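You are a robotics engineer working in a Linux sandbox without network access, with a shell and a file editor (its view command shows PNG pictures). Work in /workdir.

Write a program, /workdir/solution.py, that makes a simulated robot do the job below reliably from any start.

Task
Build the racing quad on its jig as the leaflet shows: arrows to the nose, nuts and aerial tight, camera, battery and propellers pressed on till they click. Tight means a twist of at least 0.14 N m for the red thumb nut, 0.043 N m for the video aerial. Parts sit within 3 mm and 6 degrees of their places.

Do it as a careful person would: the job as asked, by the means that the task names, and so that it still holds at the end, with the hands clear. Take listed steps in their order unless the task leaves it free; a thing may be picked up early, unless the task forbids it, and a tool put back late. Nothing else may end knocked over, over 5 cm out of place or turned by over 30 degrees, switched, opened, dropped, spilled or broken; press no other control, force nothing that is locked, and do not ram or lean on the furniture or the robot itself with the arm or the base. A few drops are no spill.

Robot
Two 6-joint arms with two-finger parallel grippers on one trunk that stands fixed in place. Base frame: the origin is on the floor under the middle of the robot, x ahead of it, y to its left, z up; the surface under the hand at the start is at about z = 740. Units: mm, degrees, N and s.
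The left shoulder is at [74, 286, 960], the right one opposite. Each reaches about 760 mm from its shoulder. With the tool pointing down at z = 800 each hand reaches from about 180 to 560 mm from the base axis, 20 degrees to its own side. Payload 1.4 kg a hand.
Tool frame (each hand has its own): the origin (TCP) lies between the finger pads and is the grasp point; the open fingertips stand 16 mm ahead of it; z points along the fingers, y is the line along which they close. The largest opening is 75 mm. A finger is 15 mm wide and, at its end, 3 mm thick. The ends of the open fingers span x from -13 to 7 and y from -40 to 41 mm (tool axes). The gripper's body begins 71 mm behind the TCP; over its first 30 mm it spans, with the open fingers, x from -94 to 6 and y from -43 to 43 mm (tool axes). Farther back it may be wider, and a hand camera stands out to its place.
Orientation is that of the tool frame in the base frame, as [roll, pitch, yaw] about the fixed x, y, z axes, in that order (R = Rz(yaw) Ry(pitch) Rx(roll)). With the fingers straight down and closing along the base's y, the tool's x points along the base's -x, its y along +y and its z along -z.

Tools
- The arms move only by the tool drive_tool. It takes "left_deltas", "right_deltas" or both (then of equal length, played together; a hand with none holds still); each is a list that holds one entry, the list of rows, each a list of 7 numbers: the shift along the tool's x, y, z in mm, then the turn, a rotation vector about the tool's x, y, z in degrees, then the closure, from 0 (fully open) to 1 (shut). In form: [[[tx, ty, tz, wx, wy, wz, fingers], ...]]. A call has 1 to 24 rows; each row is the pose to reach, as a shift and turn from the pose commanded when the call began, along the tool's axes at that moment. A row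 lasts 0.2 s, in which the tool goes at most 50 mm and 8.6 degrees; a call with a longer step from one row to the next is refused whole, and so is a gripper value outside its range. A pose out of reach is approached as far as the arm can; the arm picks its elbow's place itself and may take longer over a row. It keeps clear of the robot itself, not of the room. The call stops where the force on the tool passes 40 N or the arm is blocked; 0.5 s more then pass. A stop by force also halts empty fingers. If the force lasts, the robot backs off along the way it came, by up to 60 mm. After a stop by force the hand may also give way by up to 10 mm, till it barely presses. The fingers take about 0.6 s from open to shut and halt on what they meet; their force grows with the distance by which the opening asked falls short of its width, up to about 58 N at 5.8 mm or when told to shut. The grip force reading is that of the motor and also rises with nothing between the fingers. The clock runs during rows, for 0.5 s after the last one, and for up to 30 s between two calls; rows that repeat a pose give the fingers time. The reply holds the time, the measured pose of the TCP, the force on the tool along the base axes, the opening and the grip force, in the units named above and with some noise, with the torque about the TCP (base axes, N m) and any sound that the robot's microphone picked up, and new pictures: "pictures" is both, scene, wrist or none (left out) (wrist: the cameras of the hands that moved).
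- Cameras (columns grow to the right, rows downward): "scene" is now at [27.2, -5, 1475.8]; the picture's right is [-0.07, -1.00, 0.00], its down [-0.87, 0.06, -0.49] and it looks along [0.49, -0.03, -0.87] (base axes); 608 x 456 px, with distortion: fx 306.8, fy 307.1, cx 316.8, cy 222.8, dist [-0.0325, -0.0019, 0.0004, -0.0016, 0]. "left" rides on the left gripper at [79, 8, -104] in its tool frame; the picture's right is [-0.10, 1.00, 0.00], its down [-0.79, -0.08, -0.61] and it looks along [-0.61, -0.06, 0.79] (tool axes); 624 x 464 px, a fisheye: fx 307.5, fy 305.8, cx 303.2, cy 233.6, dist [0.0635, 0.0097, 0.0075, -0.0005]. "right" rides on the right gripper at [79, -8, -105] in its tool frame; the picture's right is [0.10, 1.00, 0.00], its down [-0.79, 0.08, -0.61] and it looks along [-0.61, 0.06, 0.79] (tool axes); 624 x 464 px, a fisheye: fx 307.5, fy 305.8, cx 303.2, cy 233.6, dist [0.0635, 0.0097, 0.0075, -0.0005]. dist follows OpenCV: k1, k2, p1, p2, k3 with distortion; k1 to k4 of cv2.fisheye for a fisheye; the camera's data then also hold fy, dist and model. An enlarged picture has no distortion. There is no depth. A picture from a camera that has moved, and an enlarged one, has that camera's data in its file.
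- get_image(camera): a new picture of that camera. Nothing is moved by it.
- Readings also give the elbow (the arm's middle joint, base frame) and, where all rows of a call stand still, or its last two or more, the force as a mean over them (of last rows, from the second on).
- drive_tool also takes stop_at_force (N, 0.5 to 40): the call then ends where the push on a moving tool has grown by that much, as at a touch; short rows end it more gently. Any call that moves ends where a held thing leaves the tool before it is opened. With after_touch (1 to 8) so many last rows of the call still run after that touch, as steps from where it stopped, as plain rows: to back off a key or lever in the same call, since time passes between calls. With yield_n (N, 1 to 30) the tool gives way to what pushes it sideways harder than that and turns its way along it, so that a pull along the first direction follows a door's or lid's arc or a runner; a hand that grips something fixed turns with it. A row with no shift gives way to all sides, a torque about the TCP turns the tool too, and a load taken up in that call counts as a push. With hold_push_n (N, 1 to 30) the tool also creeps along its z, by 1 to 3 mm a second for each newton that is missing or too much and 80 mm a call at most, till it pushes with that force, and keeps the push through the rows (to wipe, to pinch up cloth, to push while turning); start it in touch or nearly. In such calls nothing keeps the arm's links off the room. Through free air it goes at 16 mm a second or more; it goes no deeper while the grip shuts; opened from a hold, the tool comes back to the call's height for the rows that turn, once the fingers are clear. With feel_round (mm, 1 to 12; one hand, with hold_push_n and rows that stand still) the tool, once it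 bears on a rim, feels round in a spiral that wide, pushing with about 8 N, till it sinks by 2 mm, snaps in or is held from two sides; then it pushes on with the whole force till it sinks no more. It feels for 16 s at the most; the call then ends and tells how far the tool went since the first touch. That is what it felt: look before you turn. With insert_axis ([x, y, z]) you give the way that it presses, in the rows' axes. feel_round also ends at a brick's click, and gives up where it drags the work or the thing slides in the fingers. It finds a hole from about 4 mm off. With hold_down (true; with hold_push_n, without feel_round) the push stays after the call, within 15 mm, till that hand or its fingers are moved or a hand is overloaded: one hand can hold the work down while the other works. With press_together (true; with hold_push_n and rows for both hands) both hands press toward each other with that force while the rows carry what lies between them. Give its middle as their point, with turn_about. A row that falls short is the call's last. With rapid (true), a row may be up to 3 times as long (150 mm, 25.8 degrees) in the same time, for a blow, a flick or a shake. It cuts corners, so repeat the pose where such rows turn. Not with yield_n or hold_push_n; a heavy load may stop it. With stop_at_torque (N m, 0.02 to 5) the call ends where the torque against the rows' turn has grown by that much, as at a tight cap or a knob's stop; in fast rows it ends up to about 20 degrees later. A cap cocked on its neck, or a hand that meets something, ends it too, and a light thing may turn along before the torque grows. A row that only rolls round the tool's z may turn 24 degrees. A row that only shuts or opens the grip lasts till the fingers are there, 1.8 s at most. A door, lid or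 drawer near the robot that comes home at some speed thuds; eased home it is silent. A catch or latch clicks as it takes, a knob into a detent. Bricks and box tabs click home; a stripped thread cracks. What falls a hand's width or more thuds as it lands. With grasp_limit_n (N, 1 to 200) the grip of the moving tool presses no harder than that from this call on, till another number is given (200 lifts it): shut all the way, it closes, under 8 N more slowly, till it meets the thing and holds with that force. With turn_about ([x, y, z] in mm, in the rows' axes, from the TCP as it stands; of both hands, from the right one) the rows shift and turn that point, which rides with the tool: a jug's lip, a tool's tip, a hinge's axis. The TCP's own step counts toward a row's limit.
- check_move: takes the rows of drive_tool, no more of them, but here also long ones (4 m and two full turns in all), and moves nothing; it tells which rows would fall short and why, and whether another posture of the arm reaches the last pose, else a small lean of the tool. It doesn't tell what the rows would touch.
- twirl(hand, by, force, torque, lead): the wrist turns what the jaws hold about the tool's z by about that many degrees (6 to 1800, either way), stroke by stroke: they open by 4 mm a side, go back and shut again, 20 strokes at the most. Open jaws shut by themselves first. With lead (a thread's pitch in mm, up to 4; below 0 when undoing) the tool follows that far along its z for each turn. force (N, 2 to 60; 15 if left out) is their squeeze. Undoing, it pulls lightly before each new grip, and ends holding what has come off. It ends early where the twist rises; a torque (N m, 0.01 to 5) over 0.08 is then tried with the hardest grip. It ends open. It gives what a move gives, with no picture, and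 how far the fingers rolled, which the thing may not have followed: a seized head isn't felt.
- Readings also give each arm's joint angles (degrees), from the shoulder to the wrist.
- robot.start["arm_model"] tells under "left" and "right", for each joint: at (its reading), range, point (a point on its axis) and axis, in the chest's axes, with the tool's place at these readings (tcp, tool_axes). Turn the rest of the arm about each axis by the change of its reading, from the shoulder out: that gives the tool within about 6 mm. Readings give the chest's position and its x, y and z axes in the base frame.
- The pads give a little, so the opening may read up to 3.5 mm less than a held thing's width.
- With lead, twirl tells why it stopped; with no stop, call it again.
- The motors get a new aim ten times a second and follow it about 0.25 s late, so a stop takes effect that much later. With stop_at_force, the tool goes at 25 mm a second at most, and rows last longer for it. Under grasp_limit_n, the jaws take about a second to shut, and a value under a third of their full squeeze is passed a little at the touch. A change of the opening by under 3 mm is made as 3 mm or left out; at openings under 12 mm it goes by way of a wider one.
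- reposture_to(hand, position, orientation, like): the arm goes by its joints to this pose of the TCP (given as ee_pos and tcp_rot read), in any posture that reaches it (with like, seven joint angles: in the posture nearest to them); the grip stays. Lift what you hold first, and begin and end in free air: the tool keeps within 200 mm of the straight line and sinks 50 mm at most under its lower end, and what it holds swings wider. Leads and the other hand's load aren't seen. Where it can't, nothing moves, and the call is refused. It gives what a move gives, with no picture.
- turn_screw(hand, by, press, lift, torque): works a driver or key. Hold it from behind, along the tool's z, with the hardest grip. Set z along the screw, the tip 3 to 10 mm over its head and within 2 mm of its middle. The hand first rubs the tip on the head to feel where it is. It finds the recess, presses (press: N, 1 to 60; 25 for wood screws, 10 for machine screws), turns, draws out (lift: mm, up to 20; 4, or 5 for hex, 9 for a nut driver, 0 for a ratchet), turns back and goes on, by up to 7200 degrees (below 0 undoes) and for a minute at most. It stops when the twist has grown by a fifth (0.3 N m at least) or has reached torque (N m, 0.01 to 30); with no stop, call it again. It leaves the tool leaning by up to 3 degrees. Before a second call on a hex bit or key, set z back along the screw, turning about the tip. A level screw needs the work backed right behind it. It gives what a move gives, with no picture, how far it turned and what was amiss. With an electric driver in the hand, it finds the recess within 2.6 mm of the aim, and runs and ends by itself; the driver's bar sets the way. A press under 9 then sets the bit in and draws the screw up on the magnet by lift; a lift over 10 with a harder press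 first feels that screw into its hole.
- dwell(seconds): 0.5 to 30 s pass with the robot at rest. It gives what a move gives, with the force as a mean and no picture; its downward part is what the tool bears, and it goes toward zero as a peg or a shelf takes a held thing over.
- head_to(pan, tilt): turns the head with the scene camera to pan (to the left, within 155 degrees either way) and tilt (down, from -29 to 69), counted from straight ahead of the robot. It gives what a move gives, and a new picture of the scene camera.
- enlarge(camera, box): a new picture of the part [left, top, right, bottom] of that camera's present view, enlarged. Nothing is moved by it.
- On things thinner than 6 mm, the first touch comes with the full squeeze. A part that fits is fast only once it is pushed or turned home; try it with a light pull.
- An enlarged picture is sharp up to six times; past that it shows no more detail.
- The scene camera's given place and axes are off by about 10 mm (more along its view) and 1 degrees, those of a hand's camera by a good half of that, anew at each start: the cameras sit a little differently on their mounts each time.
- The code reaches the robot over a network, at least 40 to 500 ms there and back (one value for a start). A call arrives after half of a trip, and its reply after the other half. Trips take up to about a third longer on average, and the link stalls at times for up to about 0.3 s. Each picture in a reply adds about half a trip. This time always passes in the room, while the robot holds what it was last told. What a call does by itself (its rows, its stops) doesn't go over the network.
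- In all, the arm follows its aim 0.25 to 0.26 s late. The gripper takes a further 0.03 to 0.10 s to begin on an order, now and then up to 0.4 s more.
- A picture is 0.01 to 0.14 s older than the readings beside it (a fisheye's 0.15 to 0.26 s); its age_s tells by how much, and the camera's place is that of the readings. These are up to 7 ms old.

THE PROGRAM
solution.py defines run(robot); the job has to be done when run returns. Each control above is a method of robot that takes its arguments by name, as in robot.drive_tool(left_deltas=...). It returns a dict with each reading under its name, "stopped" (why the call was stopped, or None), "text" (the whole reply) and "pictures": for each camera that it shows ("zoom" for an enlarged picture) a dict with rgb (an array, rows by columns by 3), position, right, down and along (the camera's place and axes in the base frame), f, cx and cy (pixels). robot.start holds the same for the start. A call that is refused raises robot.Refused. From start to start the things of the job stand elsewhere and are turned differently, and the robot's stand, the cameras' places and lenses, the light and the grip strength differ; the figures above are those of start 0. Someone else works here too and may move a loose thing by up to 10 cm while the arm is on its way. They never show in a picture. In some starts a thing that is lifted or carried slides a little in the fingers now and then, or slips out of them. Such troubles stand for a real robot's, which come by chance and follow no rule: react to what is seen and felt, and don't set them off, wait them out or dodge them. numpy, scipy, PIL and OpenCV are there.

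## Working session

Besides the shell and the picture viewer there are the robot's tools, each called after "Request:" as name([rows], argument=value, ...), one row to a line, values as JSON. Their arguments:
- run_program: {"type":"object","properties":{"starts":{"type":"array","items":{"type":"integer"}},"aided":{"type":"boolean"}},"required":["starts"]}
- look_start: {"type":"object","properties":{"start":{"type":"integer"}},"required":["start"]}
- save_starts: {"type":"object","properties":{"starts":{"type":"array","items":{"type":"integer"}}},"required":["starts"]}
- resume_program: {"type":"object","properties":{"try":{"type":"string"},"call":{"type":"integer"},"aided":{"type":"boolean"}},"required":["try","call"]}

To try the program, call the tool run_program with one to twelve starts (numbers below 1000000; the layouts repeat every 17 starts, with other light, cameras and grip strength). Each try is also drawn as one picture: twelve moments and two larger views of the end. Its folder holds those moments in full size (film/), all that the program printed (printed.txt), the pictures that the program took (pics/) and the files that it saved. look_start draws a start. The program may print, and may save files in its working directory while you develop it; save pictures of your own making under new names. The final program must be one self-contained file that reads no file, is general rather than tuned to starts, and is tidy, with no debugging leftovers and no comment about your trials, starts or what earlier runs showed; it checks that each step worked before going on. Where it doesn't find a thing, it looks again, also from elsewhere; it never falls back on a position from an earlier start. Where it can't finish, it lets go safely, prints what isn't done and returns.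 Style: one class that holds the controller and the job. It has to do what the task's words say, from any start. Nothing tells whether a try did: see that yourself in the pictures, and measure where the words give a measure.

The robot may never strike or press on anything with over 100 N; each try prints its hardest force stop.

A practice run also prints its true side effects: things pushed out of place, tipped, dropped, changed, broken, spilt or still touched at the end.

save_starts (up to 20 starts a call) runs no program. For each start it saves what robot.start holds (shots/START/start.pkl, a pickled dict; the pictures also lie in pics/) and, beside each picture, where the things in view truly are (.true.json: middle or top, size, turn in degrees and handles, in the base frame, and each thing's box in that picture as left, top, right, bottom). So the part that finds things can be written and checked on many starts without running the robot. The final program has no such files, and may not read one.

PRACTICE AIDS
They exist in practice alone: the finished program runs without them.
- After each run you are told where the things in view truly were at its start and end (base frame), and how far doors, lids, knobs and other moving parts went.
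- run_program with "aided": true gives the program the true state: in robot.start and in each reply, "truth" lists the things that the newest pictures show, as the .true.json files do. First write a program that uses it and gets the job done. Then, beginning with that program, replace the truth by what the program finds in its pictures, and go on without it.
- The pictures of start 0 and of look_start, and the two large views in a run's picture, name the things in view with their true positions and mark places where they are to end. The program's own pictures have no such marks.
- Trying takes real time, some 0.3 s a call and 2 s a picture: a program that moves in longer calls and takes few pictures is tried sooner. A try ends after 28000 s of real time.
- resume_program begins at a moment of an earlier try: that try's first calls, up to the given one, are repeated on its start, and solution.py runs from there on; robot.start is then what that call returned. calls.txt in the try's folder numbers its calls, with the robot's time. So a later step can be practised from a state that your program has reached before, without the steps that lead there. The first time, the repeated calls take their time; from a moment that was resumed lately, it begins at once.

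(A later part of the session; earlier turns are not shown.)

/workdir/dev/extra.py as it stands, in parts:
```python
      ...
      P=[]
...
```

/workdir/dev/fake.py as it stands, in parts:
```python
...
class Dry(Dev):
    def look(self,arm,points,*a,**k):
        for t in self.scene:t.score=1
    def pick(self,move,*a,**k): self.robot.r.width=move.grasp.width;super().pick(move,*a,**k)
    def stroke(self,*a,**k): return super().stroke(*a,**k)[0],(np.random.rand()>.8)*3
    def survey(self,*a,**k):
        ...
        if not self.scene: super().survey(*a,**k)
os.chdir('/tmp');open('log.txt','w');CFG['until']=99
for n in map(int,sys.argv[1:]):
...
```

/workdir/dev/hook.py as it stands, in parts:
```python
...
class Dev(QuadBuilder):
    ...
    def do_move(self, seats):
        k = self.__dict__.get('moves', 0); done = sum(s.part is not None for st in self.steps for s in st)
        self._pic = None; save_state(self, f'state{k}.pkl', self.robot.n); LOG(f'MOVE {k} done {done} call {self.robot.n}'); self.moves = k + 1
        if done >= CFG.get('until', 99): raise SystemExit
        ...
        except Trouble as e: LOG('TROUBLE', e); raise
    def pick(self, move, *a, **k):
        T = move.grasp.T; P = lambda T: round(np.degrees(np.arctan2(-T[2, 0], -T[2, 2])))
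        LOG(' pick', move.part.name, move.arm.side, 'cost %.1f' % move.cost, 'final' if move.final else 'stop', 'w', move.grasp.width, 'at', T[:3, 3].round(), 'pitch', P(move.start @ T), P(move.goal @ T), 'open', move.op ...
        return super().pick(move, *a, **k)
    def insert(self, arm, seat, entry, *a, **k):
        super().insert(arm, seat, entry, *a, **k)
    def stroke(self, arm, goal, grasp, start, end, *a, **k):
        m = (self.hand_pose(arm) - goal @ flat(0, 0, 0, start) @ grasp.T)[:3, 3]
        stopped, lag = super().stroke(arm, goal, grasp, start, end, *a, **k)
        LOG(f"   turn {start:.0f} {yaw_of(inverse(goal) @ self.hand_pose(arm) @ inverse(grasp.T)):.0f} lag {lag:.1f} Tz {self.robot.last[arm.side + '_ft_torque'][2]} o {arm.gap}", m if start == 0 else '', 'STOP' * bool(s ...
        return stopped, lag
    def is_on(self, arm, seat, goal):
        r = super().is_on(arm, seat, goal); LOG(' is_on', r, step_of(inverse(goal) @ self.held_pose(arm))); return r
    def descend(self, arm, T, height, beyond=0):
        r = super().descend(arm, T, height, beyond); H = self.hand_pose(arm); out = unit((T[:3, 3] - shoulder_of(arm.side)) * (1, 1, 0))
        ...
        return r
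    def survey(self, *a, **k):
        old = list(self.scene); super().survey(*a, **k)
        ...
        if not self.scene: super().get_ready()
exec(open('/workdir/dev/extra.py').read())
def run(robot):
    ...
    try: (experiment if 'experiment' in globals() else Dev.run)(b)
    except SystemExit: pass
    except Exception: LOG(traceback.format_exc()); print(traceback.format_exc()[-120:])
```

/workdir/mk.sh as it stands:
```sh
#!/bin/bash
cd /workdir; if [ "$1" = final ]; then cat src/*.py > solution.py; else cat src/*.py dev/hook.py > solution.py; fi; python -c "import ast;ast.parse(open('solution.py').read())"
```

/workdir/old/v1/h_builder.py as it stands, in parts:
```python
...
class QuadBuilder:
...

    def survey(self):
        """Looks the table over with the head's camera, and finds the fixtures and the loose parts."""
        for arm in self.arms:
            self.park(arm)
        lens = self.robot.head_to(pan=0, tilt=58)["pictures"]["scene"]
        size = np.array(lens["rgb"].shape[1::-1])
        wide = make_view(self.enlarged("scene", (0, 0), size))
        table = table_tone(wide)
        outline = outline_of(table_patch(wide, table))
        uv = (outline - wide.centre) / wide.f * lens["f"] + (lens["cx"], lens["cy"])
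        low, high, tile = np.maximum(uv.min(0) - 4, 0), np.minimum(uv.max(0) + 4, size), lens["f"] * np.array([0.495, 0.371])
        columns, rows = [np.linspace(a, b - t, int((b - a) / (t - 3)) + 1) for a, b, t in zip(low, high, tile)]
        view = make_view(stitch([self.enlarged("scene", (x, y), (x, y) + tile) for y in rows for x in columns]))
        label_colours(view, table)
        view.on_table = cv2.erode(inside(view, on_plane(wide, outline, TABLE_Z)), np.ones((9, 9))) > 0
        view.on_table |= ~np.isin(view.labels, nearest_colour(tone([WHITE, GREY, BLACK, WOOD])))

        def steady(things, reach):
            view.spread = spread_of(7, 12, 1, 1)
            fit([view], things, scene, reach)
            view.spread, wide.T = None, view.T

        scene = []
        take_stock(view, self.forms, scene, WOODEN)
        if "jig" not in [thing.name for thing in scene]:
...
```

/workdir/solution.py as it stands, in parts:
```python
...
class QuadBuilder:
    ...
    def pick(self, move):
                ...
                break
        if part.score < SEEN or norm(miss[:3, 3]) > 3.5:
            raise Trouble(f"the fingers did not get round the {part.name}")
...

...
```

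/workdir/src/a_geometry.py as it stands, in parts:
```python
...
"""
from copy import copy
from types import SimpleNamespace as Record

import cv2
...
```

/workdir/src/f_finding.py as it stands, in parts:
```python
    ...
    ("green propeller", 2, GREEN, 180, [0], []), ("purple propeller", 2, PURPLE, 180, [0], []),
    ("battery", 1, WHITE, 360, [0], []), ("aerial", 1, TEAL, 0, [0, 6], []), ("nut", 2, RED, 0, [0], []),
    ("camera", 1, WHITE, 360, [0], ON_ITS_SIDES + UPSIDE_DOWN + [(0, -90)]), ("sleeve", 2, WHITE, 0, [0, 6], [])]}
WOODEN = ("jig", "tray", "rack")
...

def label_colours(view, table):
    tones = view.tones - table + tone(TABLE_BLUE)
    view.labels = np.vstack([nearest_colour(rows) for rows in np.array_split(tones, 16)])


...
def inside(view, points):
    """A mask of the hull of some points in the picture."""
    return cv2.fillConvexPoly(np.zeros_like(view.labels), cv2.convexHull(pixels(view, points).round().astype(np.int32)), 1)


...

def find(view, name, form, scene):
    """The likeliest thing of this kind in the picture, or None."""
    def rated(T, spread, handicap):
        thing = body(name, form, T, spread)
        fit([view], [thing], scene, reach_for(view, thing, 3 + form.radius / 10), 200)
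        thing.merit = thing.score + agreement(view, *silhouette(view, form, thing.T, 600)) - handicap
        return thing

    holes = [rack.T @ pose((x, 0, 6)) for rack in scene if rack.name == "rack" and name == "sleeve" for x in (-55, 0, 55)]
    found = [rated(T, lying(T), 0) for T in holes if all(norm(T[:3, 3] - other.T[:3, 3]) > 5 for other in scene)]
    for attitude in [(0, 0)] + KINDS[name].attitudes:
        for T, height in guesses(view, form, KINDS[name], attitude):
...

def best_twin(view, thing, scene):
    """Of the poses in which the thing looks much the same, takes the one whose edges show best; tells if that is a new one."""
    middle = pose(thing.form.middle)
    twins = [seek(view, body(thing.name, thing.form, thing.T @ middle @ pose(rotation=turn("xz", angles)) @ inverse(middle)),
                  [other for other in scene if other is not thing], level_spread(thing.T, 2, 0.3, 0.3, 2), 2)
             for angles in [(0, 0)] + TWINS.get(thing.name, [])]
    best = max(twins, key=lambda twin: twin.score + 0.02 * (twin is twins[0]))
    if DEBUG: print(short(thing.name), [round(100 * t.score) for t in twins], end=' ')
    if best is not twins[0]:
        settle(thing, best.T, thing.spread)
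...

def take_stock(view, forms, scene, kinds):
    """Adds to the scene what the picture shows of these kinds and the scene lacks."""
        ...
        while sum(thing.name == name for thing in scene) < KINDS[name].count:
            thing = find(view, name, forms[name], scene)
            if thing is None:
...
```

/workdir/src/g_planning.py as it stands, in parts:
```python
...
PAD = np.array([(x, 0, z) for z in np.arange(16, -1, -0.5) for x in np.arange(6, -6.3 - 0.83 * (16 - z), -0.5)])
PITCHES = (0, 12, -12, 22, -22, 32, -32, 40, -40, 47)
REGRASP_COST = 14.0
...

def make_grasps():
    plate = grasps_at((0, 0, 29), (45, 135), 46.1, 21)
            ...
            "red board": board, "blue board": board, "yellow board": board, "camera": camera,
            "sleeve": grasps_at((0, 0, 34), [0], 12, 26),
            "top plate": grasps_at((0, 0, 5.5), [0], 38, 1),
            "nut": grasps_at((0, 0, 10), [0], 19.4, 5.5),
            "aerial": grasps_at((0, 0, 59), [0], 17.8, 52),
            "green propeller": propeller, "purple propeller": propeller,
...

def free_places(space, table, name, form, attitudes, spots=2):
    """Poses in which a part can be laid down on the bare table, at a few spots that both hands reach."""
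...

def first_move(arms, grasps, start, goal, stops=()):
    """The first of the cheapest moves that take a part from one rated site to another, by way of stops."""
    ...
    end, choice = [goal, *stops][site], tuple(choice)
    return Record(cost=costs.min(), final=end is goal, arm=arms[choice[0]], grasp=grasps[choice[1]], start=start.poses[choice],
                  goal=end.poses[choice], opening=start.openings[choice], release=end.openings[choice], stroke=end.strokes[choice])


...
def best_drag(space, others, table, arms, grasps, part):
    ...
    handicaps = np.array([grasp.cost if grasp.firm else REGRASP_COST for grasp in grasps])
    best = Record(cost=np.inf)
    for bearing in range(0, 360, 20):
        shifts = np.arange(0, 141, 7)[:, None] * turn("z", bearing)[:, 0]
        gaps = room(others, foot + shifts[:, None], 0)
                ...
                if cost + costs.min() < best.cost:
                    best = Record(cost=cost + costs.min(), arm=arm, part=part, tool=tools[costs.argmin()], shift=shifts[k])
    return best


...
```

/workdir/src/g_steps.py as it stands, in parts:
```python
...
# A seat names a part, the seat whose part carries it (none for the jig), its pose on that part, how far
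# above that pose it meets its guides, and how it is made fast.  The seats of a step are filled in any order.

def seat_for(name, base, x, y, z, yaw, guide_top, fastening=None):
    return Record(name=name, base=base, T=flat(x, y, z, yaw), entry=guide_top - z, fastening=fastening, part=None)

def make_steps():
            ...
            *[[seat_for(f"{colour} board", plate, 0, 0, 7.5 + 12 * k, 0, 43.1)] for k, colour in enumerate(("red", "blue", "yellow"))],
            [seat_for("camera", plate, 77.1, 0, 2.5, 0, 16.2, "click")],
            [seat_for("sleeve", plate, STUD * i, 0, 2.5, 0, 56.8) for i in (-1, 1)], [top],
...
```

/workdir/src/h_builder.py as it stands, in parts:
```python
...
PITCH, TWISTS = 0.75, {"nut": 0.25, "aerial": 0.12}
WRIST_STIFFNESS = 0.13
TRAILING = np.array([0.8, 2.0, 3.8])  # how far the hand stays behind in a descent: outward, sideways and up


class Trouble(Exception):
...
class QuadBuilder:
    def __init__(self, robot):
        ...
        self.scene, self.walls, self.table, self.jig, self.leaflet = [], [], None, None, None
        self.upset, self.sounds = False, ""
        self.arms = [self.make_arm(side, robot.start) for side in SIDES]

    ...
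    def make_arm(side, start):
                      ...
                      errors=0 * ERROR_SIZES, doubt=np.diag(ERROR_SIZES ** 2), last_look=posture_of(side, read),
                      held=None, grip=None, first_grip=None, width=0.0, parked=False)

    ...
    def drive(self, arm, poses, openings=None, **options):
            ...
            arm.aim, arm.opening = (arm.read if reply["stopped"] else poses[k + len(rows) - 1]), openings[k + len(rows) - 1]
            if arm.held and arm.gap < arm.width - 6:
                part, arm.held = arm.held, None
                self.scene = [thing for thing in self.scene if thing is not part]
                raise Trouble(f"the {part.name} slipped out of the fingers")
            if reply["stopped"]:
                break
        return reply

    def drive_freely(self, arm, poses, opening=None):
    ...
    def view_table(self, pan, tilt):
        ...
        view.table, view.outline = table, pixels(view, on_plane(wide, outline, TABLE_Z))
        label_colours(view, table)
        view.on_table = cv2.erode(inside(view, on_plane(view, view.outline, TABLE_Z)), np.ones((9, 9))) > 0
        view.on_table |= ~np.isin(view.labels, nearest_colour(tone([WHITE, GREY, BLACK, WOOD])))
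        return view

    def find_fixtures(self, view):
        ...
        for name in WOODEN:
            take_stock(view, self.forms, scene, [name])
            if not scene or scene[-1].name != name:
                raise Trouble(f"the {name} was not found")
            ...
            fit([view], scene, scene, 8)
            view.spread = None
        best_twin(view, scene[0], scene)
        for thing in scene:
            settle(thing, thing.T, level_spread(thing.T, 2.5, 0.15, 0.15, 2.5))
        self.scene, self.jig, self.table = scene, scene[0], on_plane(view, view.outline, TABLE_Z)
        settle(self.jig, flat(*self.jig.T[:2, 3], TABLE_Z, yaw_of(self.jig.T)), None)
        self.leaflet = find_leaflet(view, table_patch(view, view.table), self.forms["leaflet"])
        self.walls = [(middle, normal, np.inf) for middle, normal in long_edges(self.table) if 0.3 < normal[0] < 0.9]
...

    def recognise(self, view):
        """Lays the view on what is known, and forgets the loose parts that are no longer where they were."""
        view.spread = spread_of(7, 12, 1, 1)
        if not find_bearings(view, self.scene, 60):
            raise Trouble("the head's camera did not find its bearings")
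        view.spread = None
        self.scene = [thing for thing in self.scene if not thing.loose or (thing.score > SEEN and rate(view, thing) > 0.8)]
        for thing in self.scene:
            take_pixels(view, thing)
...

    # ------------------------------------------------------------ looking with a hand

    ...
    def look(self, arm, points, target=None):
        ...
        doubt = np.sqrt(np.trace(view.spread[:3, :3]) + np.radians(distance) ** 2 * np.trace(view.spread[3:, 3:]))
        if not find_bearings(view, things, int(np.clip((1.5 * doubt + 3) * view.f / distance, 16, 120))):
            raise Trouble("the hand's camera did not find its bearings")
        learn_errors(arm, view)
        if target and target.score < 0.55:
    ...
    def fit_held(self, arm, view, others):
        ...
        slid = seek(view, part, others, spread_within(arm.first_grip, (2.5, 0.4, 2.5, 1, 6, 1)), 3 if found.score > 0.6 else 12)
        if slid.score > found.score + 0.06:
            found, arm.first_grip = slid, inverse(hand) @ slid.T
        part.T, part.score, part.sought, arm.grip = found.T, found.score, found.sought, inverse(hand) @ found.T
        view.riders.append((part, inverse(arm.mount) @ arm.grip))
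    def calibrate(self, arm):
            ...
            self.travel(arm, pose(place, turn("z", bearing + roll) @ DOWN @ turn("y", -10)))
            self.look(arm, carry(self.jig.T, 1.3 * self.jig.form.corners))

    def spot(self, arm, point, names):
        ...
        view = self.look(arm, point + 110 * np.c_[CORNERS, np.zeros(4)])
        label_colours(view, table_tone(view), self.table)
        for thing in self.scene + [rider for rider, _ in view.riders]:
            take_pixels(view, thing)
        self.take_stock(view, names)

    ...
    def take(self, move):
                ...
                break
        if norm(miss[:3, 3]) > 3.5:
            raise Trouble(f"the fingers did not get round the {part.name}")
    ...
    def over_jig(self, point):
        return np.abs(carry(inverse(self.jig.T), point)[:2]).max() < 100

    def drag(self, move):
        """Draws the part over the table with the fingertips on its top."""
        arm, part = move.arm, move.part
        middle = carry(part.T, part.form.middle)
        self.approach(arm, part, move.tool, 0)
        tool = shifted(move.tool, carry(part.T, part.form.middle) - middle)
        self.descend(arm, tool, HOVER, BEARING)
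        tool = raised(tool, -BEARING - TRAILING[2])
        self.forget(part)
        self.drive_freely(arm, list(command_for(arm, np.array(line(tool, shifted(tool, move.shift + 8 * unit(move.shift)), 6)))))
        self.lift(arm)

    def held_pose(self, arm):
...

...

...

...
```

```bash
cd /workdir && python -V && ./ed <<'E'
sub('a_',"from copy import copy\n","from copy import copy\nfrom itertools import product\n")
sub('h_',
'''WRIST_STIFFNESS = 0.13
''','''WRIST_STIFFNESS = 0.13
RESTS = {None: 0.0, "click": 2.0, "thread": 4.5}  # how high over its seat a part rests before it is made fast
HARDSHIP, PATIENCE = 12.0, 12
''',
'''        self.upset, self.sounds = False, ""
''','''        self.upset, self.sounds, self.last_seen, self.moves, self.surveys = False, "", None, 0, 0
''',
"width=0.0, parked=False)","width=0.0, parked=False, calibrated=False)",
'''            if arm.held and arm.gap < arm.width - 6:
                part, arm.held = arm.held, None
                self.scene = [thing for thing in self.scene if thing is not part]
                raise Trouble(f"the {part.name} slipped out of the fingers")
            if reply["stopped"]:
                break
        return reply
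''','''            if arm.held and arm.gap < max(arm.width - 6, 1.5):
                self.report_slip(arm)
            if reply["stopped"]:
                break
        return reply

    def report_slip(self, arm):
        """The fingers have closed further: the part has turned in them, or is gone."""
        self.note(self.robot.dwell(seconds=1))
        part, arm.width = arm.held, arm.gap
        if arm.gap < 1.5:
            part.T, arm.held = self.held_pose(arm), None
            self.forget(part)
        raise Trouble(f"the {part.name} slipped in the fingers")
''',
'''        label_colours(view, table)
        view.on_table = cv2.erode(inside(view, on_plane(view, view.outline, TABLE_Z)), np.ones((9, 9))) > 0
        view.on_table |= ~np.isin(view.labels, nearest_colour(tone([WHITE, GREY, BLACK, WOOD])))
''','''        label_colours(view, table, on_plane(view, view.outline, TABLE_Z))
''',
'''            take_stock(view, self.forms, scene, [name])
''','''            take_stock(view, self.forms, scene, [name], [])
''',
'''        self.scene = [thing for thing in self.scene if not thing.loose or (thing.score > SEEN and rate(view, thing) > 0.8)]
''','''        self.scene = [thing for thing in self.scene
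                      if not thing.loose or thing.sought < 15 or thing.score > 0.5 or (thing.score > SEEN and rate(view, thing) > 0.8)]
''',
'''        if not find_bearings(view, things, int(np.clip((1.5 * doubt + 3) * view.f / distance, 16, 120))):
            raise Trouble("the hand's camera did not find its bearings")
''','''        view.placed = find_bearings(view, things, int(np.clip((1.5 * doubt + 3) * view.f / distance, 16, 120)))
        if not view.placed:
            return view
''',
'''        if slid.score > found.score + 0.06:
            found, arm.first_grip = slid, inverse(hand) @ slid.T
''','''        if slid.score > max(found.score + 0.06, SEEN):
            found, arm.first_grip = slid, inverse(hand) @ slid.T
''',
'''            self.look(arm, carry(self.jig.T, 1.3 * self.jig.form.corners))
''','''            if not self.look(arm, carry(self.jig.T, 1.3 * self.jig.form.corners)).placed:
                raise Trouble(f"the {arm.side} hand's camera did not make out the jig")
        arm.calibrated = True
''',
"if norm(miss[:3, 3]) > 3.5:","if part.score < SEEN or norm(miss[:3, 3]) > 3.5:",
"part.score > 0.18","part.score > 0.15",
"len(self.sounds) + self.moves","self.moves",
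'''            heights = np.linspace(height - 11, -depth, max(6, int(height / 3)))
            sways = np.linspace(5, 2, len(heights))''','''            heights = np.linspace(max(height - 9, 2 - depth), -depth, max(6, int(height / 3)))
            sways = np.linspace(4, 2, len(heights))''',
'''                return Record(**vars(move) | dict(part=part, seat=seat, start=raised(move.goal, self.height_on(seat, part))))
''','''                move.part, move.seat, move.start = part, seat, raised(move.goal, self.height_on(seat, part))
                return move
''',
"        return np.abs(carry(inverse(self.jig.T), point)[:2]).max() < 100","        return self.jig and np.abs(carry(inverse(self.jig.T), point)[:2]).max() < 100",
'''            if not arm.parked:
                self.lift(arm)
''','''            if not arm.parked and arm.read[2, 3] < TABLE_Z + 150:
                self.lift(arm)
''',
"width=arm.width + 1, rough=True","width=arm.gap + 1, rough=True",
)
between('h_','    def survey(self','    # ------------------------------------------------------------ looking with a hand','''    def survey(self):
        """Looks the table over with the head's camera, each time a little differently, and finds the loose parts."""
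        view = self.view_table(4 * np.sin(2 * self.surveys), 58)
        self.surveys += 1
        if self.jig:
            self.recognise(view)
        else:
            self.find_fixtures(view)
        self.find_parts(view, KINDS)

    def find_parts(self, view, names):
        """Adds the parts of these kinds that the view shows and the scene lacks.  They may stand in the rack or on a free seat."""
        view.labels[cv2.dilate(inside(view, carry(self.leaflet.T, self.leaflet.form.edges[:, :3])), np.ones((3, 25))) > 0] = TAKEN
        step = next(step for step in self.steps if any(seat.part is None for seat in step))
        hints = [("sleeve", rack.T @ pose((x, 0, 6))) for rack in self.scene if rack.name == "rack" for x in (-55, 0, 55)]
        hints += [(seat.name, raised(self.place_of(seat), RESTS[seat.fastening])) for seat in step if seat.part is None and self.moves]
        known = len(self.scene)
        take_stock(view, self.forms, self.scene, names, hints)
        for thing in self.scene[known:]:
            best_twin(view, thing, self.scene)
            settle(thing, thing.T, level_spread(thing.T, 3, *((2.5, 2.5) if thing.leaning else (0.15, 0.15)), 2.5))
            thing.loose = True

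''')
sub('h_','''        label_colours(view, table_tone(view), self.table)
''','''        view.spread = None
        label_colours(view, table_tone(view), self.table)
''',"        self.take_stock(view, names)","        self.find_parts(view, names)",
"        self.scene, self.jig, self.table = scene, scene[0], on_plane(view, view.outline, TABLE_Z)\n",
"        self.scene, self.jig, self.table = scene, scene[0], on_plane(view, view.outline, TABLE_Z)\n        self.last_seen = self.jig.T[:3, 3]\n")
sub('f_',
'''def label_colours(view, table):
    tones = view.tones - table + tone(TABLE_BLUE)
    view.labels = np.vstack([nearest_colour(rows) for rows in np.array_split(tones, 16)])
''','''def label_colours(view, table, outline):
    """Names each pixel's colour.  The dull colours count only within the table's outline."""
    tones = view.tones - table + tone(TABLE_BLUE)
    view.labels = np.vstack([nearest_colour(rows) for rows in np.array_split(tones, 16)])
    rim = np.linspace(outline, np.roll(outline, 1, 0), 40).reshape(-1, 3)
    view.on_table = cv2.erode(inside(view, rim), np.ones((9, 9))) > 0
    view.on_table |= ~np.isin(view.labels, nearest_colour(tone([WHITE, GREY, BLACK, WOOD])))
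''',
'''    return cv2.fillConvexPoly(np.zeros_like(view.labels), cv2.convexHull(pixels(view, points).round().astype(np.int32)), 1)
''','''    uv = pixels(view, points[carry(inverse(view.T), points)[:, 2] > 20]).round().astype(np.int32)
    return cv2.fillConvexPoly(np.zeros_like(view.labels), cv2.convexHull(uv), 1) if len(uv) else np.zeros_like(view.labels)
''',
'''("aerial", 1, TEAL, 0, [0, 6], []), ("nut", 2, RED, 0, [0], []),''','''("aerial", 1, TEAL, 0, [0, 6], [(86.7, 0)]),
    ("nut", 2, RED, 0, [0], [(90, 0), (180, 0), (57, 0)]),''',
'''("sleeve", 2, WHITE, 0, [0, 6], [])]}''','''("sleeve", 2, WHITE, 0, [0, 6], [(90, 0)])]}''',
"def find(view, name, form, scene):","def find(view, name, form, scene, hints):",
'''    def rated(T, spread, handicap):
        thing = body(name, form, T, spread)
''','''    def rated(T, spread, handicap):
        thing = body(name, form, T, spread)
        thing.leaning = handicap > 0.05
''',
'''    holes = [rack.T @ pose((x, 0, 6)) for rack in scene if rack.name == "rack" and name == "sleeve" for x in (-55, 0, 55)]
    found = [rated(T, lying(T), 0) for T in holes if all(norm(T[:3, 3] - other.T[:3, 3]) > 5 for other in scene)]
''','''    found = [rated(T, lying(T), 0) for kind, T in hints
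             if kind == name and all(norm(T[:3, 3] - other.T[:3, 3]) > 5 for other in scene if other.name == name)]
''',
"    if DEBUG: print(short(thing.name), [round(100 * t.score) for t in twins], end=' ')\n","",
'''    middle = pose(thing.form.middle)
    twins =''','''    if thing.name not in TWINS:
        return False
    middle = pose(thing.form.middle)
    twins =''',
"TWINS.get(thing.name, [])","TWINS[thing.name]",
"def take_stock(view, forms, scene, kinds):","def take_stock(view, forms, scene, kinds, hints):",
"find(view, name, forms[name], scene)","find(view, name, forms[name], scene, hints)",
)
sub('g_s',"def seat_for(name, base, x, y, z, yaw, guide_top, fastening=None):","def seat_for(name, base, x, y, z, yaw, guide_top, fastening=None, lean=0.0):",
"fastening=fastening, part=None","fastening=fastening, lean=lean, part=None",'16.2, "click")','16.2, "click", -5.0)',
"and how it is made fast.  The seats of a step are filled in any order.","how it is made fast, and how far along x the hand\n# leans to slide it down a wall.  The seats of a step are filled in any order.")
sub('g_p',"PITCHES = (0, 12, -12, 22, -22, 32, -32, 40, -40, 47)","PITCHES = (0, 12, -12, 22, -22, 32, -32, 40, -40, 46, -46)",
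'''def make_grasps():''','''def grasps_on_side(height, radius):
    """Grasps on a round part that lies on its side, that far along its axis."""
    grasps = grasps_at((0, 0, 0), [0], 2 * radius, max(1.2 - radius, -6), 1)
    for grasp in grasps:
        grasp.T, grasp.firm = pose((0, 0, height), turn("y", 90)) @ grasp.T, False
    return grasps


def make_grasps():''',
'"sleeve": grasps_at((0, 0, 34), [0], 12, 26),','"sleeve": grasps_at((0, 0, 34), [0], 12, 26) + grasps_on_side(31, 6),',
'"nut": grasps_at((0, 0, 10), [0], 19.4, 5.5),','"nut": grasps_at((0, 0, 10), [0], 19.4, 5.5) + grasps_on_side(4.5, 9.7) + grasps_on_side(10, 9.7),',
'"aerial": grasps_at((0, 0, 59), [0], 17.8, 52),','"aerial": grasps_at((0, 0, 59), [0], 17.8, 52) + grasps_on_side(58, 8.9),',
'''    return Record(cost=costs.min(), final=end is goal, arm=arms[choice[0]], grasp=grasps[choice[1]], start=start.poses[choice],
                  goal=end.poses[choice], opening=start.openings[choice], release=end.openings[choice], stroke=end.strokes[choice])
''','''    hardship = (start.costs + handicaps)[choice] if np.isfinite(costs.min()) else np.inf
    return Record(cost=costs.min(), hardship=hardship, final=end is goal, arm=arms[choice[0]], grasp=grasps[choice[1]],
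                  start=start.poses[choice], goal=end.poses[choice], opening=start.openings[choice], release=end.openings[choice],
                  stroke=end.strokes[choice])
''',
'''    best = Record(cost=np.inf)
    for bearing in range(0, 360, 20):
''','''    best = Record(cost=np.inf)
    for bearing in range(0, 360, 20) if foot[0, 2] < TABLE_Z + 4 else ():
''',
'''arm=arm, part=part, tool=tools[costs.argmin()], shift=shifts[k])
    return best
''','''arm=arm, part=part, grasp=None, tool=tools[costs.argmin()], shift=shifts[k])
    best.hardship = best.cost + 6
    return best


def best_release(space, table, arm, part, T, grasp):
    """The best way to let a part, now turned as in T, down on the bare table: as low and as nearly upright as the grasp allows."""
    righting = unit(np.cross(T[:3, 2], UP)) * tilt_of(T)
    turns = [flat(0, 0, 0, yaw) @ pose_of(np.r_[0, 0, 0, share * righting]) @ pose(rotation=T[:3, :3]) @ pose(-part.form.middle)
             for share in (1, 0.85, 0.7, 0.5, 0.3, 0) for yaw in range(0, 360, 30)]
    falls = np.repeat([0, 3, 8, 16, 30], len(turns))
    lows = np.array([raised(R, fall - carry(R, part.form.corners)[:, 2].min()) for fall, R in zip(falls, turns * 5)])
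    best = Record(cost=np.inf)
    for spot in free_spots(space, table, part.form):
        goals = shifted(lows, spot)
        costs, openings = rate_grasps(space, arm, goals @ grasp.T, np.full(len(goals), grasp.width), 50)
        costs += [tilt_of(goal) / 4 + max(0, 8 - room(space, footprint(part.form, goal), 0).min()) for goal in goals] + falls / 2
        if costs.min() < best.cost:
            best = Record(cost=costs.min(), final=False, arm=arm, part=part, grasp=grasp, goal=goals[costs.argmin()],
                          release=openings[costs.argmin()])
    return best


def best_pinch(space, others, table, arms, part):
    """The best way to take a part that lies awkwardly by any piece of it, and to let it down elsewhere."""
    grasps, best = pinches_on(part), Record(cost=np.inf, hardship=np.inf)
    if grasps:
        start = rate_site(space, arms, grasps, part.T[None])
        costs = start.costs + [grasp.cost for grasp in grasps]
        for choice in zip(*np.unravel_index(np.argsort(costs, None)[:min(12, np.isfinite(costs).sum())], costs.shape)):
            move = best_release(others, table, arms[choice[0]], part, part.T, grasps[choice[1]])
            if move.cost + costs[choice] < best.cost:
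                best = move
                best.cost, best.hardship = move.cost + costs[choice], costs[choice] + 6
                best.start, best.opening = part.T, start.openings[choice]
    return best


def vantage(space, arms, point, roll):
    """The arm and the pose of its hand that give a good view of a point, or None."""
    options = [(30.0, None, None)]
    for arm in arms:
        out = point - shoulder_of(arm.side)
        turns = [turn("z", np.degrees(np.arctan2(out[1], out[0])) + roll) @ DOWN @ turn("y", pitch) for pitch in (20, 10, 0, -12, -25)]
        tools = np.array([pose(point - distance * (R @ arm.mount[:3, 2]), R) for R in turns for distance in (130, 170)])
        costs = rate_grasps(space, arm, tools, np.full(len(tools), 60.0), 10)[0] + 0.3 * np.arange(len(tools)) + 3 * arm.parked
        options.append((costs.min(), arm, tools[costs.argmin()]))
    return min(options, key=lambda option: option[0])[1:]
''')
between('g_p','def free_places(','def first_move','''def free_spots(space, table, form):
    """Two spots of the bare table, with room for the shape, that both hands reach."""
    grid = np.mgrid[table[:, 0].min():table[:, 0].max():15, table[:, 1].min():table[:, 1].max():15].reshape(2, -1).T
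    grid = np.array([(*p, TABLE_Z) for p in grid if on_table(table, p, 25 + form.radius / 2)])
    ring = np.array([0.7 * form.radius * turn("z", yaw)[0] for yaw in range(0, 360, 30)] + [(0, 0, 0)]) + UP
    gaps = room(space, grid[:, None, None] + ring[:, None], 0).min(0)
    reach = np.max([norm((grid - shoulder_of(side))[:, :2]) for side in SIDES], 0)
    merit = gaps.clip(0, 50).mean(1) + gaps.min(1).clip(0, 30) - 0.3 * np.maximum(reach - 480, 0) - 0.6 * np.maximum(290 - grid[:, 0], 0)
    first = grid[merit.argmax()]
    return first, grid[(merit - 200 * (norm(grid - first) < 110)).argmax()]


def free_places(space, table, name, form, attitudes):
    """Poses in which a part can be laid down on the bare table."""
    places = [flat(*spot, yaw) @ resting(form, attitude) for spot in free_spots(space, table, form) for attitude in attitudes
              for yaw in np.arange(0, 360 if any(attitude) else KINDS[name].period or 1, 22.5)]
    return [T for T in places if room(space, footprint(form, T), 0).min() > 9]


''')
sub('dev/hook.py',
"    def pick(self, move, *a, **k):","    def take(self, move, *a, **k):","return super().pick(move, *a, **k)","return super().take(move, *a, **k)",
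"'stroke', move.stroke,","'stroke', getattr(move, 'stroke', 'ROUGH'),",
'''    def insert(self, arm, seat, entry, *a, **k):
        super().insert(arm, seat, entry, *a, **k)
''','''    def drag(self, move):
        LOG(' pick', move.part.name, move.arm.side, 'cost %.1f' % move.cost, 'drag', move.part.T[:3, 3], move.shift); super().drag(move)
    def get_on(self, *a):
        h = super().get_on(*a); LOG(' ON'); return h
    def check_seated(self, arm, part, goal, seat):
        try: super().check_seated(arm, part, goal, seat)
        finally: LOG(' seated', not part.loose, step_of(inverse(goal()) @ part.T))
    def find_parts(self, view, names):
        old = list(self.scene); super().find_parts(view, names)
        LOG('FOUND', ' '.join(f'{short(t.name)}{t.T[:3, 3].round().astype(int)}' + ('t%.0f' % tilt_of(t.T)) * bool(tilt_of(t.T) > 1) for t in self.scene if (self.moves or tilt_of(t.T) > 1) and not any(t is x for x in old)), 'n', len(self.scene))
    def prepare(self, seats):
        self._pic = None; save_state(self, f'prep{self.robot.n}.pkl', self.robot.n)
        try: super().prepare(seats)
        except Trouble as e: LOG('TROUBLE in prepare', e); raise
''',
"def stroke(self, arm, goal, grasp, start","def stroke(self, arm, goal, hold, start","flat(0, 0, 0, start) @ grasp.T)","flat(0, 0, 0, start) @ hold)","super().stroke(arm, goal, grasp,","super().stroke(arm, goal, hold,","inverse(grasp.T)):.0f}","inverse(hold)):.0f}",
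'''    def is_on(self, arm, seat, goal):
        r = super().is_on(arm, seat, goal); LOG(' is_on', r, step_of(inverse(goal) @ self.held_pose(arm))); return r
''','''    def miss_of(self, arm, goal):
        r = super().miss_of(arm, goal); LOG(' at', step_of(inverse(goal()) @ self.held_pose(arm))); return r
''',
"k = self.__dict__.get('moves', 0); done","k = self.moves; done","call {self.robot.n}'); self.moves = k + 1","call {self.robot.n}')")
between('dev/hook.py','    def survey(self','exec(open','''    def recognise(self, view):
        old = list(self.scene); super().recognise(view)
        LOG('SURVEY', self.robot.n, 'gone', [short(t.name) for t in old if not any(t is x for x in self.scene)])
    def get_ready(self): self.prepare(self.steps[0])
''')
sub('dev/hook.py',"    except SystemExit: pass\n","    except SystemExit: pass\n    except Trouble as e: LOG('END', e)\n")
sub('dev/fake.py',"        for t in self.scene:t.score=1\n","        for t in self.scene:t.score=1\n        return Record(placed=True)\n","def pick(self,move,*a,**k): self.robot.r.width=move.grasp.width;super().pick(","def take(self,move,*a,**k): self.robot.r.width=move.grasp.width;super().take(",
"os.chdir('/tmp')","""_bt=best_twin;_sk=seek
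def best_twin(v,*a): return _bt(v,*a) if hasattr(v,'f') else False
def seek(v,t,s,sp,n):
    if hasattr(v,'f'): return _sk(v,t,s,sp,n)
    t.score=1;return t
os.chdir('/tmp')""")
E
: > dev/extra.py; ./mk.sh; timeout 550 python dev/fake.py 4 2>&1 | tail -5; grep -c . /tmp/log.txt; grep "TROUBLE\|FOUND\| pick" /tmp/log.txt | cut -c1-120 | head -30
```

```text
Python 3.13.15
The quad is built.
4 calls 438 rows 4030 41.928967237472534
684
FOUND  n 23
 pick bottom plate left cost 2.8 final w 46.1 at [-3. -3. 38.] pitch 22 22 open 62.1 62.1 stroke 0.0 from [ 353. -159.  
 pick purple arm left cost 1.2 final w 14 at [37.  0. 17.] pitch 0 0 open 30.0 30.0 stroke 0.0 from [370. 240. 740.] to 
 pick green arm left cost 1.9 final w 14 at [41. -0. 18.] pitch 12 12 open 30.0 26.0 stroke 0.0 from [429. 243. 740.] to
 pick purple arm left cost 4.5 final w 14 at [49.  0. 18.] pitch 12 12 open 30.0 30.0 stroke 0.0 from [483. 215. 740.] t
 pick green arm left cost 5.5 final w 14 at [49.  0. 18.] pitch 22 22 open 26.0 26.0 stroke 0.0 from [380. 164. 740.] to
 pick red board left cost 5.3 final w 36.4 at [-3.  0. 18.] pitch 12 12 open 52.4 52.4 stroke 0.0 from [314. -10. 740.] 
 pick blue board right cost 15.4 stop w 50.2 at [-1.  1. 20.] pitch -22 -22 open 66.2 66.2 stroke 0.0 from [ 509. -286. 
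 pick blue board left cost 0.3 final w 50.2 at [-2. -2. 19.] pitch 12 12 open 66.2 66.2 stroke 0.0 from [300. -23. 740.]
 pick yellow board right cost 6.1 final w 50.2 at [ 4. -4. 19.] pitch 32 32 open 66.2 66.2 stroke 0.0 from [493. -49. 74
 pick camera left cost 18.0 stop w 19.2 at [ 1.  0. 33.] pitch -22 -22 open 35.2 35.2 stroke 0.0 from [584. 390. 740.] t
 pick camera left cost 1.7 final w 19.2 at [-5.  0. 33.] pitch 22 22 open 35.2 35.2 stroke 0.0 from [297.  94. 740.] to 
 pick sleeve right cost 7.0 final w 12 at [-6.  0. 43.] pitch 32 32 open 28.0 28.0 stroke 0.0 from [ 605. -141.  746.] t
 pick sleeve right cost 15.6 final w 12 at [-7.  0. 42.] pitch 40 40 open 28.0 28.0 stroke 0.0 from [605. -86. 746.] to 
 pick top plate right cost 7.2 final w 38 at [-7.  0. 17.] pitch 40 40 open 54.0 54.0 stroke 0.0 from [ 438. -158.  754.
 pick nut left cost 6.1 final w 19.4 at [-5.  0. 23.] pitch 22 22 open 35.4 35.4 stroke 75.0 from [383.  24. 740.] to [4
 pick nut right cost 12.3 final w 19.4 at [-6.  0. 22.] pitch 32 32 open 35.4 35.4 stroke 60.0 from [ 574. -168.  740.] 
 pick aerial right cost 18.9 stop w 17.8 at [ 6. -0. 69.] pitch 32 32 open 33.8 33.8 stroke 0.0 from [ 607. -196.  746.]
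 pick aerial left cost 0.3 final w 17.8 at [-4.  0. 69.] pitch 12 12 open 33.8 33.8 stroke 150.0 from [315.  -8. 740.] t
 pick purple propeller left cost 1.8 final w 14 at [-5.  0. 19.] pitch 22 22 open 30.0 30.0 stroke 0.0 from [461. 464. 7
 pick green propeller left cost 7.0 final w 14 at [-5.  0. 19.] pitch 22 22 open 30.0 30.0 stroke 0.0 from [517. 421. 74
 pick purple propeller left cost 9.3 final w 14 at [-5. -1. 19.] pitch 22 22 open 26.0 30.0 stroke 0.0 from [317. 422. 7
 pick green propeller left cost 9.5 final w 14 at [-5. -3. 19.] pitch 32 32 open 30.0 30.0 stroke 0.0 from [343. 433. 74
 pick battery left cost 15.3 stop w 31 at [ 1. -0. 28.] pitch -12 -12 open 47.0 47.0 stroke 0.0 from [573. 305. 740.] to
 pick battery left cost 0.4 final w 31 at [ 4. -0. 28.] pitch 12 12 open 47.0 47.0 stroke 0.0 from [315.  22. 740.] to [
```

```bash
cd /workdir && cat dev/t25.py dev/t15.py dev/t24.py; nproc
```

```text
# first survey on all recorded starts
exec(open('/workdir/dev/t24.py').read().split("if __name__=='__main__':\n    run")[0])
class OldRob:
    Refused=KeyError
    def __init__(s,n): s.L=pickle.load(open(f'/workdir/runs/009_start{n}/log.pkl','rb'));s.start=s.L[0];s.k=2
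    def head_to(s,**k): return s.L[2]
    def enlarge(s,**k): s.k+=1;return s.L[min(s.k,len(s.L)-3)]
def first(name):
    if name.isdigit():
        b=Dev(Spy(OldRob(name)))
        for a in b.arms: a.parked=True
    else: b=head_builder(name,head_calls(name)[0])
    return b
if __name__=='__main__':
  LOG=lambda *a:0;DEBUG=1
  for name in sys.argv[1:]:
    b=first(name);t0=time.time()
    vt=b.view_table
    def keep(*a): b.V=vt(*a);return b.V
    b.view_table=keep
    try: b.survey()
    except Trouble as e: print(name,e);continue
    for t in b.scene:
        if t.name in TWINS and t.loose: best_twin(b.V,t,b.scene)
    print(name,'%.0fs'%(time.time()-t0),'jig %.0f'%yaw_of(b.jig.T),len(b.walls),'missing',[n for n in KINDS for _ in range(KINDS[n].count-sum(t.name==n for t in b.scene))],[(short(t.name),round(100*t.score),round(100*t.merit)) for t in b.scene if t.merit<1.1 or t.score<.5],
      [(short(t.name),round(tilt_of(t.T))) for t in b.scene if tilt_of(t.T)>1.5],flush=True)
    pickle.dump(([(t.name,t.T) for t in b.scene],b.walls,b.table),open(f'/workdir/dev/sc_{name}.pkl','wb'))
exec(open('/workdir/dev/lib.py').read())
DEBUG=0
B=QuadBuilder.__new__(QuadBuilder);B.forms=F=make_forms();B.grasps=G=make_grasps()
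B.arms=arms=[Record(side=h,errors=0*ERROR_SIZES,last_look=np.zeros(6)) for h in SIDES]
def load(s):
    things,B.walls,B.table=pickle.load(open(f'/workdir/dev/sc_{s}.pkl','rb'));B.scene=[body(n,F[n],T) for n,T in things]
    for b in B.scene: b.loose=b.name not in WOODEN
    B.jig=B.scene[0];B.steps=make_steps()
    return B.scene,B.walls
def pitch(T): return np.degrees(np.arctan2(-T[2,0],-T[2,2]))
def sim(s,stop=None):
    load(s);out=[];t0=time.time()
    for step in B.steps:
        for _ in range(12):
            seats=[x for x in step if x.part is None]
            if not seats: break
            if stop==seats[0].name: return seats
            nm=''.join(w[:2] for w in seats[0].name.split())
            try: m=B.plan(seats)
            except Trouble:
                out.append('**'+nm);p=[b for b in B.scene if b.loose and b.name==seats[0].name] or [body(seats[0].name,F[seats[0].name],None)]
                m=Record(part=p[0],seat=seats[0],goal=B.base_of(seats[0]).T@seats[0].T,final=True)
            else:
                if m.cost>14 or not m.final or 0<m.stroke<120: out.append(''.join(w[:2] for w in m.part.name.split())+f":{m.arm.side[0]}{pitch(m.start@m.grasp.T):.0f}/{m.cost:.0f}"+'>'*(not m.final)+f's{m.stroke:.0f}'*bool(m.stroke))
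            m.part.T=m.goal
            if m.final: m.seat.part=m.part;m.part.loose=False
    print(s,'%.0fs'%(time.time()-t0),' '.join(out),flush=True)
if __name__=='__main__':
  for s in map(int,sys.argv[1:]): sim(s)
# replay a head survey that ends at call n of a run
exec(open('/workdir/dev/rp.py').read().split("if __name__")[0])
class HeadRob(Rob):
    def __init__(s,run,n): super().__init__(run);s.n=n
    def head_to(s,**k):
        lens=dict(s.start['pictures']['scene']);return dict(pictures=dict(scene=lens))
    def enlarge(s,**k): s.n+=1;return dict(pictures=dict(zoom=picture(s.run,s.n)))
def head_calls(run): return [int(l.split()[0]) for l in open(f'/workdir/runs/{run}/calls.txt') if 'head_to' in l]
def head_builder(run,n,state=None):
    b=Dev(Spy(HeadRob(run,n)))
    if state: load_state(b,f'/workdir/runs/{run}/{state}.pkl')
    for a in b.arms: a.parked=True;a.held=None
    return b
if __name__=='__main__':
    run=sys.argv[1];b=head_builder(run,head_calls(run)[0]);v=b.view_table(0,58);scene=[]
    take_stock(v,b.forms,scene,WOODEN);print([(t.name,t.score,t.merit) for t in scene])
    im=np.vstack([v.rgb.astype('u1'),np.vstack([PALETTE,[255,0,255]]).astype('u1')[v.labels]]);cv2.polylines(im,[v.outline.astype(np.int32)],True,(255,0,0),2)
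    cv2.imwrite('/workdir/v/a.png',cv2.resize(im,None,fx=.6,fy=.6,interpolation=cv2.INTER_AREA)[...,::-1])
2
```

```bash
cd /workdir && cat > dev/t27.py <<'E'
# twins at the first hand look; spot on the same picture
exec(open('/workdir/dev/rp.py').read())
import re
LOG=lambda *a:None
for run in sys.argv[1:]:
    L=open(f'/workdir/runs/{run}/log.txt').read().split('\n');out=[]
    for i,l in enumerate(L):
        if l.startswith(' pick') and re.search('board|camera|nut',l):
            n=next((int(x.split()[0]) for x in L[i:] if 'LOOK' in x),None)
            try: b,arm,points,a,k=builder(run,n)
            except Exception as e: continue
            if not a: continue
            v=b.look(arm,points,*a);p=a[0];m=pose(p.form.middle)
            s=[seek(v,body(p.name,p.form,p.T@m@pose(rotation=turn('xz',g))@inverse(m)),[o for o in b.scene if o is not p],level_spread(p.T,2,.3,.3,2),2).score for g in [(0,0)]+TWINS[p.name]]
            out.append(f'{short(p.name)}{n}:'+'/'.join('%.0f'%(100*x) for x in s))
    print(run,*out)
E
ls runs | grep "^01[5-9]\|^02[0-5]" | xargs -P4 -n3 python dev/t27.py 2>&1 | awk 'NF>1'
```

```text
Traceback (most recent call last):
  File "/workdir/dev/t27.py", line 2, in <module>
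  File "<string>", line 40, in <module>
ValueError: invalid literal for int() with base 10: '019_start0'
Traceback (most recent call last):
  File "/workdir/dev/t27.py", line 2, in <module>
  File "<string>", line 40, in <module>
ValueError: invalid literal for int() with base 10: '015_start12'
Traceback (most recent call last):
Traceback (most recent call last):
  File "/workdir/dev/t27.py", line 2, in <module>
  File "<string>", line 40, in <module>
ValueError: invalid literal for int() with base 10: '016_start7'
  File "/workdir/dev/t27.py", line 2, in <module>
  File "<string>", line 40, in <module>
ValueError: invalid literal for int() with base 10: '019_start7'
Traceback (most recent call last):
  File "/workdir/dev/t27.py", line 2, in <module>
  File "<string>", line 40, in <module>
ValueError: invalid literal for int() with base 10: '022_start0'
Traceback (most recent call last):
  File "/workdir/dev/t27.py", line 2, in <module>
  File "<string>", line 40, in <module>
ValueError: invalid literal for int() with base 10: '025_start0'
```

```bash
cd /workdir && sed -i "s|exec(open('/workdir/dev/rp.py').read())|exec(open('/workdir/dev/rp.py').read().split('if __name__')[0])|" dev/t27.py && sed -i "s/^    for t in b.scene:\$/    b.__dict__.setdefault('moves',1)\n    for t in b.scene:/" dev/rp.py && ls runs | grep "^01[5-9]\|^02[0-5]" | xargs -P2 -n3 python dev/t27.py 2>&1 | awk 'NF>1'
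```

```text
015_start7 rebo141:63/46/48/47 blbo161:63/47/47/46 yebo189:66/51/54/49 ca212:79/55 ca228:80/59 ca246:65/41
015_start12 rebo124:72/57/57/58 blbo143:58/46/45/47 yebo163:64/48/51/51 ca183:36/31
015_start4 rebo122:79/56/59/54 blbo142:75/42/47/40
019_start0 rebo186:71/61/59/61 blbo206:70/55/54/54 yebo222:71/51/56/54 ca245:72/46 ca259:98/70 ca276:85/60 ca324:88/67 nu400:75/30
019_start12 rebo116:72/57/59/58 blbo134:57/45/44/48 yebo153:64/45/50/51
019_start4 rebo118:76/53/57/52 blbo136:64/49/49/48 blbo155:62/49/53/50 yebo175:67/54/53/52 ca202:98/73 ca220:73/68 nu320:64/34
019_start7 rebo128:62/45/46/45 blbo149:62/46/50/47 yebo170:67/51/54/50 ca192:73/62 ca205:68/49 ca222:90/65 ca264:76/39
```

```bash
cd /workdir && cat > dev/ed1.py <<'E'
sub('dev/t25.py',"    for t in b.scene:\n        if t.name in TWINS and t.loose: best_twin(b.V,t,b.scene)\n","")
sub('dev/t15.py',"            else:\n                if m.cost>14","            else:\n                if m.grasp is None:\n                    out.append(f'DRAG {nm}{m.cost:.0f}');m.part.T=shifted(m.part.T,m.shift);continue\n                if m.grasp.rough:\n                    out.append(f'PINCH {nm}{m.cost:.0f} t{tilt_of(m.goal):.0f}');m.part.T=m.goal;continue\n                if m.cost>14")
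E
./ed < dev/ed1.py; (python dev/t25.py 0 1 2 3 4 5 6 7 > /tmp/a.txt 2>&1 & python dev/t25.py 8 9 10 11 12 13 14 15 16 > /tmp/b.txt 2>&1; wait); cat /tmp/a.txt /tmp/b.txt | cut -c1-260
```

```text
0 7s jig -90 3 missing [] [] [('ca', 90)]
1 7s jig -90 3 missing [] [('blbo', 71, 94)] [('bopl', 5), ('ca', 90)]
2 7s jig -89 3 missing [] [] [('ca', 90)]
3 7s jig -90 3 missing [] [] [('ca', 90)]
4 8s jig -89 3 missing [] [('tr', 47, 110)] []
5 7s jig -90 3 missing [] [] [('bopl', 13), ('ca', 90)]
6 8s jig -90 3 missing [] [] [('bopl', 8)]
7 8s jig -89 3 missing [] [] [('ca', 90)]
8 5s jig -90 3 missing ['red board', 'green propeller', 'green propeller', 'purple propeller', 'camera'] [('pupr', 54, 82)] []
9 8s jig -90 3 missing [] [] []
10 8s jig -89 3 missing [] [] [('bopl', 3), ('ca', 90)]
11 7s jig -90 3 missing [] [] [('ca', 90)]
12 7s jig -89 3 missing [] [] []
13 7s jig -90 3 missing ['nut'] [] [('bopl', 7), ('ca', 90)]
14 8s jig -90 3 missing [] [] [('bopl', 6), ('ca', 90)]
15 7s jig -91 3 missing [] [] [('ca', 90)]
Traceback (most recent call last):
  File "/workdir/dev/t25.py", line 17, in <module>
    b=first(name);t0=time.time()
  File "/workdir/dev/t25.py", line 10, in first
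    b=Dev(Spy(OldRob(name)))
              ~~~~~~^^^^^^
  File "/workdir/dev/t25.py", line 5, in __init__
    def __init__(s,n): s.L=pickle.load(open(f'/workdir/runs/009_start{n}/log.pkl','rb'));s.start=s.L[0];s.k=2
                                       ~~~~^^^^^^^^^^^^^^^^^^^^^^^^^^^^^^^^^^^^^^^^^^^^
FileNotFoundError: [Errno 2] No such file or directory: '/workdir/runs/009_start16/log.pkl'
```

```bash
cd /workdir && (python dev/t15.py 0 1 2 3 4 5 6 7 > /tmp/a.txt 2>&1 & python dev/t15.py 9 10 11 12 13 14 15 > /tmp/b.txt 2>&1; wait); cat /tmp/a.txt /tmp/b.txt | cut -c1-330
```

```text
Traceback (most recent call last):
  File "/workdir/dev/t15.py", line 33, in <module>
    for s in map(int,sys.argv[1:]): sim(s)
                                    ~~~^^^
  File "/workdir/dev/t15.py", line 19, in sim
    try: m=B.plan(seats)
           ~~~~~~^^^^^^^
  File "/workdir/src/h_builder.py", line 598, in plan
    places = [self.place_of(seat) for seat in seats]
              ~~~~~~~~~~~~~^^^^^^
  File "/workdir/src/h_builder.py", line 584, in place_of
    return self.base_of(seat).T @ seat.T
           ^^^^^^^^^^^^^^^^^^^^
AttributeError: 'NoneType' object has no attribute 'T'
9 29s DRAG grar4 puar:l-22/23> DRAG yebo2 ca:l47/21> nu:r22/3s105 nu:r32/9s75 DRAG grpr2
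10 107s DRAG grar2 DRAG grar2 DRAG grar2 DRAG grar2 DRAG grar2 DRAG grar2 grar:l32/17 puar:l32/21 blbo:r0/16> yebo:r40/20> ca:l15/39> ca:r-39/22> sl:r40/17 nu:r32/13s75 nu:r-0/21> ae:r32/23> grpr:l40/15 ba:l22/21>
11 23s ca:l30/55> ca:l-0/38> ca:l-39/23> nu:l-12/9s75 nu:r46/15s75 ae:l46/15s150
12 14s ca:l-22/17> nu:r46/12s105 ae:r40/8s105
Traceback (most recent call last):
  File "/workdir/dev/t15.py", line 33, in <module>
    for s in map(int,sys.argv[1:]): sim(s)
                                    ~~~^^^
  File "/workdir/dev/t15.py", line 19, in sim
    try: m=B.plan(seats)
           ~~~~~~^^^^^^^
  File "/workdir/src/h_builder.py", line 626, in plan
    raise Trouble(f"no way was found to move the {parts[0].name}")
                                                  ~~~~~^^^
IndexError: list index out of range
```

```bash
cd /workdir && ./ed <<'E'
sub('g_p',"    hardship = (start.costs + handicaps)[choice] if","    hardship = (start.costs + handicaps).min() if")
sub('dev/t15.py',"            except Trouble:","            except (Trouble,IndexError):","    for step in B.steps:\n","    for step in B.steps:\n        if len(out)>18: break\n","range(12)","range(20)")
E
(python dev/t15.py 0 1 2 3 4 5 6 7 > /tmp/a.txt 2>&1 & python dev/t15.py 10 13 14 15 > /tmp/b.txt 2>&1; wait); cat /tmp/a.txt /tmp/b.txt | cut -c1-330
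```

```text
0 18s puar:l22/19 puar:l22/19 grar:l22/15 ca:r-0/34> ca:l-39/20> nu:r12/5s90 nu:r46/14s90 ae:r46/11s105 grpr:l40/15 ba:l22/18>
1 29s puar:l32/21 DRAG rebo5 blbo:r12/16> ca:l30/41> ca:l-39/22> sl:r40/15 nu:l22/8s105 nu:r32/12s60 ae:r32/22> ba:l22/25> grpr:l-22/27>
2 18s DRAG ca19 ca:l47/26> nu:l22/5s105 nu:r32/8s75 ae:r22/16>
3 20s yebo:r-0/14> ca:l-15/35> ca:r-39/20> nu:r12/4s105 ba:l0/14>
4 17s blbo:r-22/15> ca:l-22/18> sl:r40/16 nu:l22/6s75 nu:r32/12s60 ae:r32/19> ba:l-12/15>
5 19s ca:l30/60> ca:l-0/43> ca:r-39/28> nu:r22/5s105 nu:r46/16s60 ae:r46/12s105 grpr:l46/16
6 12s nu:l22/7s75 nu:r32/9s75 ae:l46/16s150
7 19s ca:l-0/35> ca:l47/19> nu:l12/3s105 nu:r40/9s90 DRAG grpr4
10 36s puar:l32/21 grar:l-0/21> blbo:r0/16> yebo:r40/20> ca:l15/39> ca:r-39/22> sl:r40/17 nu:r32/13s75 nu:r-0/21> ae:r32/23> grpr:l40/15 ba:l22/21>
13 34s PINCH bopl27 t0 puar:l-12/19 grar:l-0/21> DRAG rebo5 ca:l15/36> ca:r-39/20> nu:r22/7s90 **nu ae:r46/14s90 grpr:l46/15 pupr:l32/18 grpr:l40/15
14 26s puar:l0/15> ca:l47/21> nu:r12/4s90 DRAG nu3 grpr:l-12/15> pupr:l-0/17> ba:l22/16>
15 23s blbo:r0/14> ca:l15/44> ca:r47/28> nu:r32/13s90 nu:r46/27> nu:l12/4s90 ae:r32/18> DRAG grpr6
```

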